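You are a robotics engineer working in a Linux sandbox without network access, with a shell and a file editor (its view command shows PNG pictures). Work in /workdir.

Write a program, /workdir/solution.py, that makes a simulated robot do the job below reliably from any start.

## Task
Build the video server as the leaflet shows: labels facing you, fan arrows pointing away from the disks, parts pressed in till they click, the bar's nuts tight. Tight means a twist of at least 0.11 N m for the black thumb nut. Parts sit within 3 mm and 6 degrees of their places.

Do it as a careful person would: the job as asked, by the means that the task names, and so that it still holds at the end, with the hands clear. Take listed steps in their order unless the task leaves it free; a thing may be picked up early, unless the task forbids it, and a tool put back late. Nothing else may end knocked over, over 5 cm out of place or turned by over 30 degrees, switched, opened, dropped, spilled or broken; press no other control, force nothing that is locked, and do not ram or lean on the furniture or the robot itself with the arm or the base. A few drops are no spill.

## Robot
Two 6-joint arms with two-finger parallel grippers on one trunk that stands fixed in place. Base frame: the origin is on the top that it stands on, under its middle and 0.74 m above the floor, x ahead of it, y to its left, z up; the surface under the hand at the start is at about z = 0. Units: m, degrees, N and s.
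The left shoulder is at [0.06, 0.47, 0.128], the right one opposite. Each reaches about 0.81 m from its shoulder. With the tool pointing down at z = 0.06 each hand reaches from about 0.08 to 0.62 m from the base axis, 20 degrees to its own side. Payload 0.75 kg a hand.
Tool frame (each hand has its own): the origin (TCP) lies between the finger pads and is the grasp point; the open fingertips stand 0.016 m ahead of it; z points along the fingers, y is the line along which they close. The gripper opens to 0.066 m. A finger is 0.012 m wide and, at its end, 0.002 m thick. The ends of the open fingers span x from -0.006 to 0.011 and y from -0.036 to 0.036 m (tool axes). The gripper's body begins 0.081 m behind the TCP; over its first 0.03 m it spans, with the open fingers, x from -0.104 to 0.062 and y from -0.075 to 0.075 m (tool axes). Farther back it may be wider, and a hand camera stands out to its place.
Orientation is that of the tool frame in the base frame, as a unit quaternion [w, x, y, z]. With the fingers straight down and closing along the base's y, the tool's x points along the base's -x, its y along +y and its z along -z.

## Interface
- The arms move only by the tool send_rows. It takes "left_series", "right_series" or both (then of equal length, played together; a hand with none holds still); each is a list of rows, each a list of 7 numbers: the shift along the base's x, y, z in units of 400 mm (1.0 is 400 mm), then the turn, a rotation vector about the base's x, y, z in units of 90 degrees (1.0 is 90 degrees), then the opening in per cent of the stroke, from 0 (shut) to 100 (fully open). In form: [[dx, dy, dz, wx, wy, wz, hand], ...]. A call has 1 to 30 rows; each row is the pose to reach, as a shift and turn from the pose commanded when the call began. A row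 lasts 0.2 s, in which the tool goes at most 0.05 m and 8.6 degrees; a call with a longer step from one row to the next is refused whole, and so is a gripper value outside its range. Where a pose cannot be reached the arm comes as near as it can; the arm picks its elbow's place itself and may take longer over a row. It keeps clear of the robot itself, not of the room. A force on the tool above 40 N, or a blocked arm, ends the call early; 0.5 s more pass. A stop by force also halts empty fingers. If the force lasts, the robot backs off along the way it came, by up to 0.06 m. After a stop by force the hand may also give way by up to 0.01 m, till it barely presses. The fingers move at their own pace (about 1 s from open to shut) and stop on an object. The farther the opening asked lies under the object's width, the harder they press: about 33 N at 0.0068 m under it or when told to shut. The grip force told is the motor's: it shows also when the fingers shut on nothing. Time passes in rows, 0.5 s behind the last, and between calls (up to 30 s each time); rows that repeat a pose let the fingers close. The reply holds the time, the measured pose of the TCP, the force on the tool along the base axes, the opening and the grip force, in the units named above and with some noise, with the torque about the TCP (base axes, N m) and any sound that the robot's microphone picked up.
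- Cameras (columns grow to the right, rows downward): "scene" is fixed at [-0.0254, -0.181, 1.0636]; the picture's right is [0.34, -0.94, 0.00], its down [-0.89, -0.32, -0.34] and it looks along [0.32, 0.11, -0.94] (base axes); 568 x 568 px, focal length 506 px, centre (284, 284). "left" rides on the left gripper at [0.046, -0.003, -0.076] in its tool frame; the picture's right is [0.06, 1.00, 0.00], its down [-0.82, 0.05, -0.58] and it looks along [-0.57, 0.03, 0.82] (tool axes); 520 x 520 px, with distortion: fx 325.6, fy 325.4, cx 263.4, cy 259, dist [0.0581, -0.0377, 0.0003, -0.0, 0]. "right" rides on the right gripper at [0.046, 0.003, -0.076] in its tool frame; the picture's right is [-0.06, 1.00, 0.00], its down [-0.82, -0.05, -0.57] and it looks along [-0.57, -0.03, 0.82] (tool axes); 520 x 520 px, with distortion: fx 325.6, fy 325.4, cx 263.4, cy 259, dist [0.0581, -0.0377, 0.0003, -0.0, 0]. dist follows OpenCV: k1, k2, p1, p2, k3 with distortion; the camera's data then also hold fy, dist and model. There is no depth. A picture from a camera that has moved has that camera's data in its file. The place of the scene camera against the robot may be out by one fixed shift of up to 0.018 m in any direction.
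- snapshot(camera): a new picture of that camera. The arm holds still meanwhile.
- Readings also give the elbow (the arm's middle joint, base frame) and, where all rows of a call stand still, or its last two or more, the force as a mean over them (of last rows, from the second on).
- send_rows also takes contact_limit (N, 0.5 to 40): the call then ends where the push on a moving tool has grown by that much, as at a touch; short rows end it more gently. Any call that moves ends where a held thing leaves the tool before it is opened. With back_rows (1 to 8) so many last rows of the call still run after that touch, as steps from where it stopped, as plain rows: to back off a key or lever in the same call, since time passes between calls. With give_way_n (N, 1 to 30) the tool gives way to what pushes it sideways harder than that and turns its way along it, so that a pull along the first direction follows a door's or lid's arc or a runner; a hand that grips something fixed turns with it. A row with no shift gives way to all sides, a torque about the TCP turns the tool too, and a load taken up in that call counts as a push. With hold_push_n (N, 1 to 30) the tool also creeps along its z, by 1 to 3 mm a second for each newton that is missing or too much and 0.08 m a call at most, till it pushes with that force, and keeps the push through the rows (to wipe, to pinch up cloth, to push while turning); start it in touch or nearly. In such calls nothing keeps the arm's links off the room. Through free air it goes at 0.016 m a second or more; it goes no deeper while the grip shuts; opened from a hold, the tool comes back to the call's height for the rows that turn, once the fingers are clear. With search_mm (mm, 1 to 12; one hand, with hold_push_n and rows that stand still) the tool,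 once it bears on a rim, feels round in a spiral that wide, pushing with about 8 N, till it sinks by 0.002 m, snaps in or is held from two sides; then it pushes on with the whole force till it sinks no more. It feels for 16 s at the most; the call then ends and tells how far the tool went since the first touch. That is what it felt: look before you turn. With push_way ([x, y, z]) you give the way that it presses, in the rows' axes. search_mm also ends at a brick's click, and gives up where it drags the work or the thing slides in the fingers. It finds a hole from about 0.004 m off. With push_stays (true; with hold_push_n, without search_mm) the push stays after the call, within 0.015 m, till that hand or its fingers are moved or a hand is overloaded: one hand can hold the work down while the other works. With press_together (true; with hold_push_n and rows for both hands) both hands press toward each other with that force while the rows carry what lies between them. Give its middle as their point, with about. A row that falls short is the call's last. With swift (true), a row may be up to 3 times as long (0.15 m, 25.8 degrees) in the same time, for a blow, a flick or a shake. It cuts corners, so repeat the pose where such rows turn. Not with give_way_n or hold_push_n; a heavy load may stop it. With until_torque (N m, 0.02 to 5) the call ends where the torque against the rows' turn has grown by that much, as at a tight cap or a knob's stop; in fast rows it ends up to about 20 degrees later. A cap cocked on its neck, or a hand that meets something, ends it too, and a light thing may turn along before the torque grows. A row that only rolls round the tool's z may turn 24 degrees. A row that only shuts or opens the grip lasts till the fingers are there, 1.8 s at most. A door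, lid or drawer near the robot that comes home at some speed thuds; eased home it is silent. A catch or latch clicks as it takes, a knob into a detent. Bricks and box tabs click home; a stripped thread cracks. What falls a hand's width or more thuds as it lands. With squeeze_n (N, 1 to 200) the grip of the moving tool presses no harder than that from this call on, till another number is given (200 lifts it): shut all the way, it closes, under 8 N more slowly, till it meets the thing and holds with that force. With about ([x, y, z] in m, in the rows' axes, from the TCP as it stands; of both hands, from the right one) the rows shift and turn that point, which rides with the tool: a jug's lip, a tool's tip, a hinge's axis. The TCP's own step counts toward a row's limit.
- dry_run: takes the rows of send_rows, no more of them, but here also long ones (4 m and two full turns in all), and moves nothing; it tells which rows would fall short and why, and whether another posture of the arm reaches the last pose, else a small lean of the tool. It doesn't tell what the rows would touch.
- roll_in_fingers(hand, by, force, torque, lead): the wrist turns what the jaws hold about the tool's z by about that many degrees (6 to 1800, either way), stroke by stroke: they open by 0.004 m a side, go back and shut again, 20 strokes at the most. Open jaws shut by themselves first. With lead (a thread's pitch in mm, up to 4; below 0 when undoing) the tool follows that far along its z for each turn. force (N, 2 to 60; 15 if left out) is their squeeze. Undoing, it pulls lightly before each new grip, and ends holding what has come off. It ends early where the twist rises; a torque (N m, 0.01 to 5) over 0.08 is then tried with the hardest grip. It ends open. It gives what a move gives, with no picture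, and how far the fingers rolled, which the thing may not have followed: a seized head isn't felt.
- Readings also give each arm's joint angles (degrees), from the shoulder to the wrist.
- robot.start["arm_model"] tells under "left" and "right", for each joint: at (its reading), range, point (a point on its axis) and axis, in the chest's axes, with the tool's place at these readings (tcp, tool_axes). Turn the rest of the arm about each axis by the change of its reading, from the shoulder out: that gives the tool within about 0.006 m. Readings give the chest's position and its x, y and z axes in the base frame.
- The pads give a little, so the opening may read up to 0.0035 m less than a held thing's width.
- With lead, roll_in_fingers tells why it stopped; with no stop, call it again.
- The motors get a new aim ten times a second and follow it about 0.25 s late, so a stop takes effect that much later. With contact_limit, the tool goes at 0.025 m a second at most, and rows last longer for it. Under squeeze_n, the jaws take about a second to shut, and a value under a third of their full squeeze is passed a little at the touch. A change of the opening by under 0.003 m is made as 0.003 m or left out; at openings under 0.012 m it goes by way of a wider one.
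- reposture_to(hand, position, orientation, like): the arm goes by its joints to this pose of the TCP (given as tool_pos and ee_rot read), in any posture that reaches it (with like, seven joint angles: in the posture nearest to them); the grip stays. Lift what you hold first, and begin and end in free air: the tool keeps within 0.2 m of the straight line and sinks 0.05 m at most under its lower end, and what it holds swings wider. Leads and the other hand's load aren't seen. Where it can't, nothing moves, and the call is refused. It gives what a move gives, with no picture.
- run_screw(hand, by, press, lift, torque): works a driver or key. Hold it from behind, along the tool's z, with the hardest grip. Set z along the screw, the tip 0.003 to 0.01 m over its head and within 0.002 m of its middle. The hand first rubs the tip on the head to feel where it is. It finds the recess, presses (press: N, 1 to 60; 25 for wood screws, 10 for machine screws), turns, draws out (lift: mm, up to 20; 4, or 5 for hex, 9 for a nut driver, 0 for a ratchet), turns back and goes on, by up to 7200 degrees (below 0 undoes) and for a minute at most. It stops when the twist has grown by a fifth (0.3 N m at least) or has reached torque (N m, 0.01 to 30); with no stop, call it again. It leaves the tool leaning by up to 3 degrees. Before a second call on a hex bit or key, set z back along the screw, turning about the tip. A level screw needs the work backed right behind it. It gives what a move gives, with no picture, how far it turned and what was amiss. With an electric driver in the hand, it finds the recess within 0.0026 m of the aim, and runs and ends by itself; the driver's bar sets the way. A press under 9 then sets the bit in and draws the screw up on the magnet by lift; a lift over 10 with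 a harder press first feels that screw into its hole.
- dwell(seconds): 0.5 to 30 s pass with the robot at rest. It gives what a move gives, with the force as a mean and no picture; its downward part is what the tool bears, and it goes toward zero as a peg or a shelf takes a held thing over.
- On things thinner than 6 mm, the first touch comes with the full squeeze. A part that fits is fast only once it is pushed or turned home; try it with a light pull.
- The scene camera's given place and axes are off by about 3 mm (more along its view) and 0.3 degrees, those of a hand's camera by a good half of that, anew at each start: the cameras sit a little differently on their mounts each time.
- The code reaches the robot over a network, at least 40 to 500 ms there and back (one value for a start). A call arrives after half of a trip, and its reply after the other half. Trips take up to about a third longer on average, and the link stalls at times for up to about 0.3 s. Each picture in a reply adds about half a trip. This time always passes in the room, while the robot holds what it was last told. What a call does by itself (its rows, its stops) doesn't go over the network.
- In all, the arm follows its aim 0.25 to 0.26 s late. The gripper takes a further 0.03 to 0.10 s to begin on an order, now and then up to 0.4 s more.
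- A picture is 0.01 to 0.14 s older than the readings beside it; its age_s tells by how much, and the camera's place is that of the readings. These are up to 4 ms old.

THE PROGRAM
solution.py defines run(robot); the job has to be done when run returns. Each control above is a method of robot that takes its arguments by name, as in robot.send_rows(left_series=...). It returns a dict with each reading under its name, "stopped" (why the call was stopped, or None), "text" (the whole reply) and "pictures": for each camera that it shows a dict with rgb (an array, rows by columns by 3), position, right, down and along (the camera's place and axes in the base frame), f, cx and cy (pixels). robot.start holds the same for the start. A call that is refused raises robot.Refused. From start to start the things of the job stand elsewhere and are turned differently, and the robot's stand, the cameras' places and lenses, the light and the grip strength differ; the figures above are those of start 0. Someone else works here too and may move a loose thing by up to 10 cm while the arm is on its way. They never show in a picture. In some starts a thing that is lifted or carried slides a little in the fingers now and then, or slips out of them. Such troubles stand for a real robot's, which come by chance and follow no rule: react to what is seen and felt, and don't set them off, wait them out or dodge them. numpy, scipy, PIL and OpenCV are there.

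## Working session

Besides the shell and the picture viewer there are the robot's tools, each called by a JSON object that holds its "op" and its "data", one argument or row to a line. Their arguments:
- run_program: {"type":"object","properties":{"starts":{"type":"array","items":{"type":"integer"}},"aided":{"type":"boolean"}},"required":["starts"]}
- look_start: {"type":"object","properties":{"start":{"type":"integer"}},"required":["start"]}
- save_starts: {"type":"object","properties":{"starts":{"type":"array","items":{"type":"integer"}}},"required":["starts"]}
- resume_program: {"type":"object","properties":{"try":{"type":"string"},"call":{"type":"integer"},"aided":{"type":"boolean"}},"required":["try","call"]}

Start 0 reads:
time_s: 0.0
left_tool_pos: [0.3181, 0.1542, 0.2764]
left_ee_rot: [-0.004, 0.001, 1.0, 0.006]
left_ft_force: [-0.4, 0.6, -0.3]
left_moment: [0.03, 0.03, -0.03]
left_width: 0.0659
left_finger_force: 0.0
left_joint angles: [50.8, 11.5, 0.0, 65.8, 0.0, 103.6, 50.6]
left_elbow: [0.135, 0.3781, 0.4099]
right_tool_pos: [0.3317, -0.1202, 0.2559]
right_ee_rot: [-0.005, -0.003, 1.0, -0.007]
right_ft_force: [0.0, -0.9, 0.9]
right_moment: [0.0, -0.03, -0.03]
right_width: 0.0659
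right_finger_force: 0.1
right_joint angles: [52.2, 18.8, 0.0, 59.2, 0.1, 103.1, 51.8]
right_elbow: [0.154, -0.3489, 0.3932]
chest position: [0.0001, -0.0002, 0.1279]
chest axes: [[1.0, 0.0004, 0.0], [-0.0004, 1.0, 0.0], [0.0, 0.0, 1.0]]
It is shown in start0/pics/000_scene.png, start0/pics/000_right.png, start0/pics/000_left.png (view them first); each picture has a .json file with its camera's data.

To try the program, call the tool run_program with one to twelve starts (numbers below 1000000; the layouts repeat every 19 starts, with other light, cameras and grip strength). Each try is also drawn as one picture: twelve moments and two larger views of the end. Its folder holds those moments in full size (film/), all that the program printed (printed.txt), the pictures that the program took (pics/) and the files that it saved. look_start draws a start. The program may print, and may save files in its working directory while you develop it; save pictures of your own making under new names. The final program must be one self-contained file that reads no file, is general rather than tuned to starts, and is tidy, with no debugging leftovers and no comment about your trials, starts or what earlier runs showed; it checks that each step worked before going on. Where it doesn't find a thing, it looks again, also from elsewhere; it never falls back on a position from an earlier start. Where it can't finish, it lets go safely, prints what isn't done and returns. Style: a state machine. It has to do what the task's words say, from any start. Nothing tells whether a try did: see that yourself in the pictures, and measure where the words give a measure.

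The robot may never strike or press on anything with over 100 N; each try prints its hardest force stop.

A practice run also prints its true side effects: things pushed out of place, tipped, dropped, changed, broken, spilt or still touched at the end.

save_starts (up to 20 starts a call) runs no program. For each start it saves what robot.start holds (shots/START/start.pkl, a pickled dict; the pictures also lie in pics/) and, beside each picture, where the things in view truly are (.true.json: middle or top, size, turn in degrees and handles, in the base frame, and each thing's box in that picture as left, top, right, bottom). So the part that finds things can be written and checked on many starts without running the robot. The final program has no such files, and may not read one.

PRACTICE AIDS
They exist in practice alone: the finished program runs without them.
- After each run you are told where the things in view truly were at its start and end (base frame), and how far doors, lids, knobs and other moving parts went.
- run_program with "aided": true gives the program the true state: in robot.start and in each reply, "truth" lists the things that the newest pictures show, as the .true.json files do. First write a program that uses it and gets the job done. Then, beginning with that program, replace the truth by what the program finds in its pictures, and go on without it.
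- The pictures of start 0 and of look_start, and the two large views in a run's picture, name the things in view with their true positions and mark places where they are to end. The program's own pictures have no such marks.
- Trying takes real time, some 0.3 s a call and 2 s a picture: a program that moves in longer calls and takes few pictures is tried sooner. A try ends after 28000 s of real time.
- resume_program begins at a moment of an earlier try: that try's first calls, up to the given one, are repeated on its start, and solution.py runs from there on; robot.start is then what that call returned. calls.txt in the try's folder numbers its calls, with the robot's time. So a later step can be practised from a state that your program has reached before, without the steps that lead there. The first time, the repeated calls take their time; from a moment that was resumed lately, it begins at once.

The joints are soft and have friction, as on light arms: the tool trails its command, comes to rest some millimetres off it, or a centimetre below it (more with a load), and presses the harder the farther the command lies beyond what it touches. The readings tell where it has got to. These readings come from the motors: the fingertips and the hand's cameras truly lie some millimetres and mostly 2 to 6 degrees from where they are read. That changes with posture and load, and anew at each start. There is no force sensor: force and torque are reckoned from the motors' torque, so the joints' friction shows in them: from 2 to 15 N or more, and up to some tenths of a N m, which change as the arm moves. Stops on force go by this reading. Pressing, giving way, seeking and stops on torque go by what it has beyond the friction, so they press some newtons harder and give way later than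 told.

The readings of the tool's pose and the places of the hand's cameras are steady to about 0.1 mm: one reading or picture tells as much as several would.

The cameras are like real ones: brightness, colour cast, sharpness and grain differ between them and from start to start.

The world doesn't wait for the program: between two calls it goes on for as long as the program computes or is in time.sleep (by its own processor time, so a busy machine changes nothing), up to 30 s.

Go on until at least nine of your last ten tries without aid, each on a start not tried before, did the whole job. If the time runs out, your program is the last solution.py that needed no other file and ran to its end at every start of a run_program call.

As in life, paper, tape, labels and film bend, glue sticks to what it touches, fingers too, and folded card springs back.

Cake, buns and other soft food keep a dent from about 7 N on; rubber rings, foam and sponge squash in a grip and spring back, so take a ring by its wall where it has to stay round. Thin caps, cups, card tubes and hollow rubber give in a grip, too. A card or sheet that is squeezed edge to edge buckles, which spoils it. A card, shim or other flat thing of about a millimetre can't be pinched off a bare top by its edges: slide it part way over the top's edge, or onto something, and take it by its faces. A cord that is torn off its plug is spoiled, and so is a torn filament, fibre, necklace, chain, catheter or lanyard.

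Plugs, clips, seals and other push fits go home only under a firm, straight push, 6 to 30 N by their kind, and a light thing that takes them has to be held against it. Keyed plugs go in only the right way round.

```bash
cd /workdir; ls -laR . | head -50; cat start0/pics/*.json; nproc; free -g; python3 -c "import cv2, scipy, numpy, sys; print(cv2.__version__, scipy.__version__, numpy.__version__, sys.version)"
```

```text
.:
total 16
drwxr-xr-x  4 agent agent 4096 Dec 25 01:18 .
drwxr-xr-x 22 root  root  4096 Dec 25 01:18 ..
drwxr-xr-x  2 agent agent 4096 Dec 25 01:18 pics
drwxr-xr-x  3 agent agent 4096 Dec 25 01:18 start0

./pics:
total 8
drwxr-xr-x 2 agent agent 4096 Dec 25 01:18 .
drwxr-xr-x 4 agent agent 4096 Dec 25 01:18 ..

./start0:
total 12
drwxr-xr-x 3 agent agent 4096 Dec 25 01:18 .
drwxr-xr-x 4 agent agent 4096 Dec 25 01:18 ..
drwxr-xr-x 2 agent agent 4096 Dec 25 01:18 pics

./start0/pics:
total 1176
drwxr-xr-x 2 agent agent   4096 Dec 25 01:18 .
drwxr-xr-x 3 agent agent   4096 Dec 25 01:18 ..
-rw-r--r-- 1 agent agent    273 Jan  1  1970 000_left.json
-rw-r--r-- 1 agent agent 368778 Jan  1  1970 000_left.png
-rw-r--r-- 1 agent agent    276 Jan  1  1970 000_right.json
-rw-r--r-- 1 agent agent 370293 Jan  1  1970 000_right.png
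-rw-r--r-- 1 agent agent    199 Jan  1  1970 000_scene.json
-rw-r--r-- 1 agent agent 436671 Jan  1  1970 000_scene.png
{"position": [0.2726, 0.1495, 0.3522], "right": [-0.0576, 0.9983, 0.0124], "down": [0.8216, 0.0403, 0.5686], "along": [0.5672, 0.043, -0.8225], "f": 325.6, "cx": 263.4, "cy": 259.0, "fy": 325.4, "dist": [0.0581, -0.0377, 0.0003, -0.0, 0], "model": "radial", "age_s": 0.024}{"position": [0.2848, -0.1159, 0.3327], "right": [0.0544, 0.9984, -0.0145], "down": [0.8229, -0.0366, 0.567], "along": [0.5656, -0.0427, -0.8236], "f": 325.6, "cx": 263.4, "cy": 259.0, "fy": 325.4, "dist": [0.0581, -0.0377, 0.0003, -0.0, 0], "model": "radial", "age_s": 0.044}{"position": [-0.0254, -0.181, 1.0636], "right": [0.3414, -0.9399, 0.0], "down": [-0.8855, -0.3216, -0.3353], "along": [0.3151, 0.1145, -0.9421], "f": 506.5, "cx": 284.0, "cy": 284.0, "age_s": 0.047}2
               total        used        free      shared  buff/cache   available
Mem:               3           0           3           0           0           3
Swap:              0           0           0
4.12.0 1.16.1 2.3.5 3.13.15 (main, Aug  5 2026, 12:25:43) [GCC 15.3.0]
```

View /workdir/start0/pics/000_scene.png

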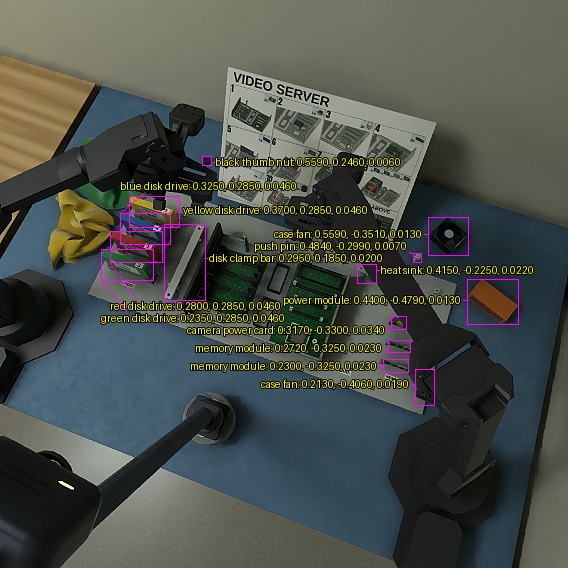

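View /workdir/start0/pics/000_left.png

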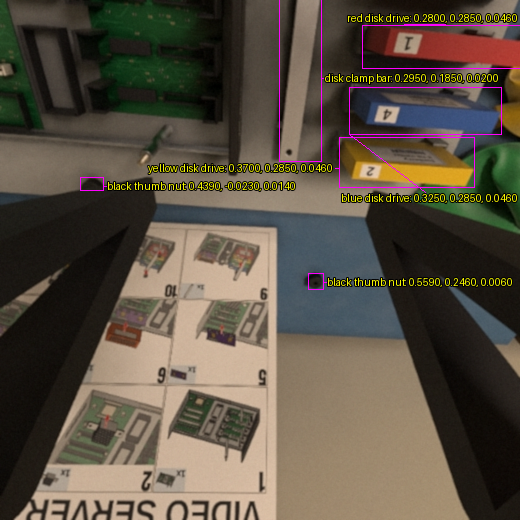

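View /workdir/start0/pics/000_right.png

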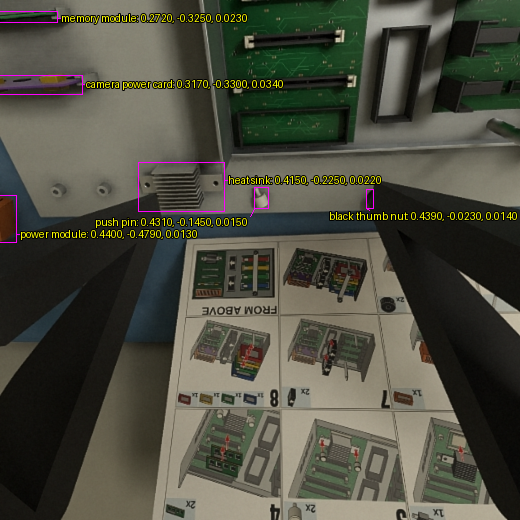

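{"op": "save_starts", "data": {
  "starts": [0,1,2,3,4,5,6,7,8,9,10,11,12,13,14,15,16,17,18]
}}

```text
shots/0: start.pkl, pics/000_scene.true.json, pics/000_right.true.json, pics/000_left.true.json
shots/1: start.pkl, pics/000_scene.true.json, pics/000_right.true.json, pics/000_left.true.json
shots/2: start.pkl, pics/000_scene.true.json, pics/000_right.true.json, pics/000_left.true.json
shots/3: start.pkl, pics/000_scene.true.json, pics/000_right.true.json, pics/000_left.true.json
shots/4: start.pkl, pics/000_scene.true.json, pics/000_right.true.json, pics/000_left.true.json
shots/5: start.pkl, pics/000_scene.true.json, pics/000_right.true.json, pics/000_left.true.json
shots/6: start.pkl, pics/000_scene.true.json, pics/000_right.true.json, pics/000_left.true.json
shots/7: start.pkl, pics/000_scene.true.json, pics/000_right.true.json, pics/000_left.true.json
shots/8: start.pkl, pics/000_scene.true.json, pics/000_right.true.json, pics/000_left.true.json
shots/9: start.pkl, pics/000_scene.true.json, pics/000_right.true.json, pics/000_left.true.json
shots/10: start.pkl, pics/000_scene.true.json, pics/000_right.true.json, pics/000_left.true.json
shots/11: start.pkl, pics/000_scene.true.json, pics/000_right.true.json, pics/000_left.true.json
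shots/12: start.pkl, pics/000_scene.true.json, pics/000_right.true.json, pics/000_left.true.json
shots/13: start.pkl, pics/000_scene.true.json, pics/000_right.true.json, pics/000_left.true.json
shots/14: start.pkl, pics/000_scene.true.json, pics/000_right.true.json, pics/000_left.true.json
shots/15: start.pkl, pics/000_scene.true.json, pics/000_right.true.json, pics/000_left.true.json
shots/16: start.pkl, pics/000_scene.true.json, pics/000_right.true.json, pics/000_left.true.json
shots/17: start.pkl, pics/000_scene.true.json, pics/000_right.true.json, pics/000_left.true.json
shots/18: start.pkl, pics/000_scene.true.json, pics/000_right.true.json, pics/000_left.true.json
```

```bash
cd /workdir; ls -R shots/0; cat shots/0/pics/000_scene.true.json; echo; cat shots/0/pics/000_right.true.json; echo; python3 -c "
import pickle
d=pickle.load(open('shots/0/start.pkl','rb'))
for k,v in d.items():
    if k=='pictures':
        for c,p in v.items(): print(c,{a:(b if a!='rgb' else b.shape) for a,b in p.items()})
    else: print(k,':',v)
"
```

```text
shots/0:
pics
start.pkl

shots/0/pics:
000_left.json
000_left.png
000_left.true.json
000_right.json
000_right.png
000_right.true.json
000_scene.json
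000_scene.png
000_scene.true.json
{"time_s": 0.0, "things": [{"name": "disk clamp bar", "centre": [0.295, 0.185, 0.02], "size": [0.018, 0.186, 0.006], "yaw": -90.0, "tilt": 0, "foot_top_z": [0.017, 0.023], "box": [164, 224, 205, 300]}, {"name": "heat sink", "centre": [0.415, -0.225, 0.022], "size": [0.086, 0.04, 0.028], "yaw": -90.0, "tilt": 0, "foot_top_z": [0.008, 0.036], "box": [357, 264, 376, 283]}, {"name": "red disk drive", "centre": [0.28, 0.285, 0.046], "size": [0.1, 0.015, 0.076], "yaw": -90.0, "tilt": 0, "foot_top_z": [0.009, 0.084], "box": [110, 231, 162, 262]}, {"name": "yellow disk drive", "centre": [0.37, 0.285, 0.046], "size": [0.1, 0.015, 0.076], "yaw": -90.0, "tilt": 0, "foot_top_z": [0.009, 0.084], "box": [129, 196, 179, 227]}, {"name": "green disk drive", "centre": [0.235, 0.285, 0.046], "size": [0.1, 0.015, 0.076], "yaw": -90.0, "tilt": 0, "foot_top_z": [0.009, 0.084], "box": [101, 249, 153, 280]}, {"name": "blue disk drive", "centre": [0.325, 0.285, 0.046], "size": [0.1, 0.015, 0.076], "yaw": -90.0, "tilt": 0, "foot_top_z": [0.009, 0.084], "box": [120, 213, 170, 244]}, {"name": "black thumb nut", "centre": [0.439, -0.023, 0.014], "size": [0.02, 0.019, 0.012], "yaw": -28.0, "tilt": 0, "foot_top_z": [0.008, 0.02]}, {"name": "case fan", "centre": [0.213, -0.406, 0.019], "size": [0.025, 0.06, 0.06], "yaw": -90.0, "tilt": 104, "foot_top_z": [0.0, 0.039], "box": [415, 369, 434, 405]}, {"name": "push pin", "centre": [0.484, -0.299, 0.007], "size": [0.013, 0.013, 0.021], "yaw": 161.0, "tilt": 90, "foot_top_z": [0.0, 0.013], "box": [413, 253, 421, 262]}, {"name": "black thumb nut", "centre": [0.559, 0.246, 0.006], "size": [0.02, 0.019, 0.012], "yaw": -2.0, "tilt": 0, "foot_top_z": [0.0, 0.012], "box": [202, 156, 211, 165]}, {"name": "case fan", "centre": [0.559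, -0.351, 0.013], "size": [0.025, 0.06, 0.06], "yaw": 64.0, "tilt": 90, "foot_top_z": [0.0, 0.025], "box": [428, 217, 468, 255]}, {"name": "push pin", "centre": [0.431, -0.145, 0.015], "size": [0.013, 0.013, 0.021], "yaw": -70.0, "tilt": 90, "foot_top_z": [0.006, 0.024]}, {"name": "memory module", "centre": [0.23, -0.325, 0.023], "size": [0.068, 0.004, 0.03], "yaw": -90.0, "tilt": 0, "foot_top_z": [0.008, 0.038], "box": [383, 359, 408, 372]}, {"name": "memory module", "centre": [0.272, -0.325, 0.023], "size": [0.068, 0.004, 0.03], "yaw": -90.0, "tilt": 0, "foot_top_z": [0.008, 0.038], "box": [388, 340, 410, 352]}, {"name": "camera power card", "centre": [0.317, -0.33, 0.034], "size": [0.092, 0.01, 0.052], "yaw": -90.0, "tilt": 0, "foot_top_z": [0.008, 0.06], "box": [391, 316, 406, 329]}, {"name": "power module", "centre": [0.44, -0.479, 0.013], "size": [0.092, 0.026, 0.046], "yaw": -112.0, "tilt": 90, "foot_top_z": [0.0, 0.026], "box": [467, 279, 518, 324]}]}
{"time_s": 0.0, "things": [{"name": "disk clamp bar", "centre": [0.295, 0.185, 0.02], "size": [0.018, 0.186, 0.006], "yaw": -90.0, "tilt": 0, "foot_top_z": [0.017, 0.023]}, {"name": "heat sink", "centre": [0.415, -0.225, 0.022], "size": [0.086, 0.04, 0.028], "yaw": -90.0, "tilt": 0, "foot_top_z": [0.008, 0.036], "box": [138, 162, 224, 211]}, {"name": "red disk drive", "centre": [0.28, 0.285, 0.046], "size": [0.1, 0.015, 0.076], "yaw": -90.0, "tilt": 0, "foot_top_z": [0.009, 0.084]}, {"name": "yellow disk drive", "centre": [0.37, 0.285, 0.046], "size": [0.1, 0.015, 0.076], "yaw": -90.0, "tilt": 0, "foot_top_z": [0.009, 0.084]}, {"name": "green disk drive", "centre": [0.235, 0.285, 0.046], "size": [0.1, 0.015, 0.076], "yaw": -90.0, "tilt": 0, "foot_top_z": [0.009, 0.084]}, {"name": "blue disk drive", "centre": [0.325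, 0.285, 0.046], "size": [0.1, 0.015, 0.076], "yaw": -90.0, "tilt": 0, "foot_top_z": [0.009, 0.084]}, {"name": "black thumb nut", "centre": [0.439, -0.023, 0.014], "size": [0.02, 0.019, 0.012], "yaw": -28.0, "tilt": 0, "foot_top_z": [0.008, 0.02], "box": [366, 189, 373, 208]}, {"name": "case fan", "centre": [0.213, -0.406, 0.019], "size": [0.025, 0.06, 0.06], "yaw": -90.0, "tilt": 104, "foot_top_z": [0.0, 0.039]}, {"name": "push pin", "centre": [0.484, -0.299, 0.007], "size": [0.013, 0.013, 0.021], "yaw": 161.0, "tilt": 90, "foot_top_z": [0.0, 0.013]}, {"name": "black thumb nut", "centre": [0.559, 0.246, 0.006], "size": [0.02, 0.019, 0.012], "yaw": -2.0, "tilt": 0, "foot_top_z": [0.0, 0.012]}, {"name": "case fan", "centre": [0.559, -0.351, 0.013], "size": [0.025, 0.06, 0.06], "yaw": 64.0, "tilt": 90, "foot_top_z": [0.0, 0.025]}, {"name": "push pin", "centre": [0.431, -0.145, 0.015], "size": [0.013, 0.013, 0.021], "yaw": -70.0, "tilt": 90, "foot_top_z": [0.006, 0.024], "box": [254, 187, 268, 208]}, {"name": "memory module", "centre": [0.23, -0.325, 0.023], "size": [0.068, 0.004, 0.03], "yaw": -90.0, "tilt": 0, "foot_top_z": [0.008, 0.038]}, {"name": "memory module", "centre": [0.272, -0.325, 0.023], "size": [0.068, 0.004, 0.03], "yaw": -90.0, "tilt": 0, "foot_top_z": [0.008, 0.038], "box": [-1, 11, 57, 22]}, {"name": "camera power card", "centre": [0.317, -0.33, 0.034], "size": [0.092, 0.01, 0.052], "yaw": -90.0, "tilt": 0, "foot_top_z": [0.008, 0.06], "box": [-3, 75, 82, 94]}, {"name": "power module", "centre": [0.44, -0.479, 0.013], "size": [0.092, 0.026, 0.046], "yaw": -112.0, "tilt": 90, "foot_top_z": [0.0, 0.026], "box": [-3, 195, 16, 242]}]}
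stopped : None
text : time_s: 0.0
left_tool_pos: [0.3181, 0.1542, 0.2764]
left_ee_rot: [-0.004, 0.001, 1.0, 0.006]
left_ft_force: [-0.4, 0.6, -0.3]
left_moment: [0.03, 0.03, -0.03]
left_width: 0.0659
left_finger_force: 0.0
left_joint angles: [50.8, 11.5, 0.0, 65.8, 0.0, 103.6, 50.6]
left_elbow: [0.135, 0.3781, 0.4099]
right_tool_pos: [0.3317, -0.1202, 0.2559]
right_ee_rot: [-0.005, -0.003, 1.0, -0.007]
right_ft_force: [0.0, -0.9, 0.9]
right_moment: [0.0, -0.03, -0.03]
right_width: 0.0659
right_finger_force: 0.1
right_joint angles: [52.2, 18.8, 0.0, 59.2, 0.1, 103.1, 51.8]
right_elbow: [0.154, -0.3489, 0.3932]
chest position: [0.0001, -0.0002, 0.1279]
chest axes: [[1.0, 0.0004, 0.0], [-0.0004, 1.0, 0.0], [0.0, 0.0, 1.0]]
time_s : 0.0
left_tool_pos : [0.3181, 0.1542, 0.2764]
left_ee_rot : [-0.004, 0.001, 1.0, 0.006]
left_ft_force : [-0.4, 0.6, -0.3]
left_moment : [0.03, 0.03, -0.03]
left_width : 0.0659
left_finger_force : 0.0
left_joint angles : [50.8, 11.5, 0.0, 65.8, 0.0, 103.6, 50.6]
left_elbow : [0.135, 0.3781, 0.4099]
right_tool_pos : [0.3317, -0.1202, 0.2559]
right_ee_rot : [-0.005, -0.003, 1.0, -0.007]
right_ft_force : [0.0, -0.9, 0.9]
right_moment : [0.0, -0.03, -0.03]
right_width : 0.0659
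right_finger_force : 0.1
right_joint angles : [52.2, 18.8, 0.0, 59.2, 0.1, 103.1, 51.8]
right_elbow : [0.154, -0.3489, 0.3932]
chest position : [0.0001, -0.0002, 0.1279]
chest axes : [[1.0, 0.0004, 0.0], [-0.0004, 1.0, 0.0], [0.0, 0.0, 1.0]]
scene {'position': array([-0.0254, -0.181 ,  1.0636]), 'right': array([ 0.3414, -0.9399,  0.    ]), 'down': array([-0.8855, -0.3216, -0.3353]), 'along': array([ 0.3151,  0.1145, -0.9421]), 'f': 506.5, 'cx': 284.0, 'cy': 284.0, 'age_s': 0.047, 'rgb': (568, 568, 3)}
right {'position': array([ 0.2848, -0.1159,  0.3327]), 'right': array([ 0.0544,  0.9984, -0.0145]), 'down': array([ 0.8229, -0.0366,  0.567 ]), 'along': array([ 0.5656, -0.0427, -0.8236]), 'f': 325.6, 'cx': 263.4, 'cy': 259.0, 'fy': 325.4, 'dist': array([ 0.0581, -0.0377,  0.0003, -0.    ,  0.    ]), 'model': 'radial', 'age_s': 0.044, 'rgb': (520, 520, 3)}
left {'position': array([0.2726, 0.1495, 0.3522]), 'right': array([-0.0576,  0.9983,  0.0124]), 'down': array([0.8216, 0.0403, 0.5686]), 'along': array([ 0.5672,  0.043 , -0.8225]), 'f': 325.6, 'cx': 263.4, 'cy': 259.0, 'fy': 325.4, 'dist': array([ 0.0581, -0.0377,  0.0003, -0.    ,  0.    ]), 'model': 'radial', 'age_s': 0.024, 'rgb': (520, 520, 3)}
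arm_model : {'left': {'at': [50.77, 11.52, 0.0, 65.8, -0.03, 103.58, 50.57], 'range': [[-175.0, 175.0], [-104.0, 70.0], [0.0, 0.0], [2.0, 178.0], [-175.0, 175.0], [-105.0, 126.0], [-175.0, 175.0]], 'point': [[0.06, 0.47, -0.048], [0.06, 0.47, 0.0], [0.06, 0.47, 0.0], [0.1348, 0.3784, 0.2821], [0.2582, 0.2273, 0.326], [0.3199, 0.1517, 0.348], [0.3189, 0.153, 0.2433]], 'axis': [[0.0, 0.0, -1.0], [0.7747, 0.6324, 0.0], [0.0, 0.0, 0.0], [0.7747, 0.6324, 0.0], [-0.6169, 0.7557, -0.2196], [0.7746, 0.6325, 0.0005], [0.0095, -0.0125, 0.9999]], 'slides': [False, False, False, False, False, False, False], 'tcp': [0.318, 0.1542, 0.1483], 'tool_axes': [[-1.0, 0.0026, 0.0087], [0.0028, 0.9999, 0.0124], [-0.0087, 0.0125, -0.9999]]}, 'right': {'at': [52.15, 18.79, 0.0, 59.15, 0.06, 103.07, 51.83], 'range': [[-175.0, 175.0], [-104.0, 70.0], [0.0, 0.0], [2.0, 178.0], [-175.0, 175.0], [-105.0, 126.0], [-175.0, 175.0]], 'point': [[0.06, -0.47, -0.048], [0.06, -0.47, 0.0], [0.06, -0.47, 0.0], [0.1539, -0.3492, 0.2649], [0.2739, -0.1947, 0.3066], [0.3339, -0.1175, 0.3275], [0.3327, -0.1189, 0.2228]], 'axis': [[0.0, 0.0, 1.0], [-0.7896, 0.6136, 0.0], [0.0, 0.0, 0.0], [-0.7896, 0.6136, 0.0], [0.6001, 0.7722, 0.2088], [-0.7898, 0.6134, 0.001], [-0.0117, -0.0134, -0.9998]], 'slides': [False, False, False, False, False, False, False], 'tcp': [0.3316, -0.1202, 0.1278], 'tool_axes': [[-0.9999, -0.005, 0.011], [-0.0051, 0.9999, -0.0134], [-0.0109, -0.0134, -0.9999]]}}
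```

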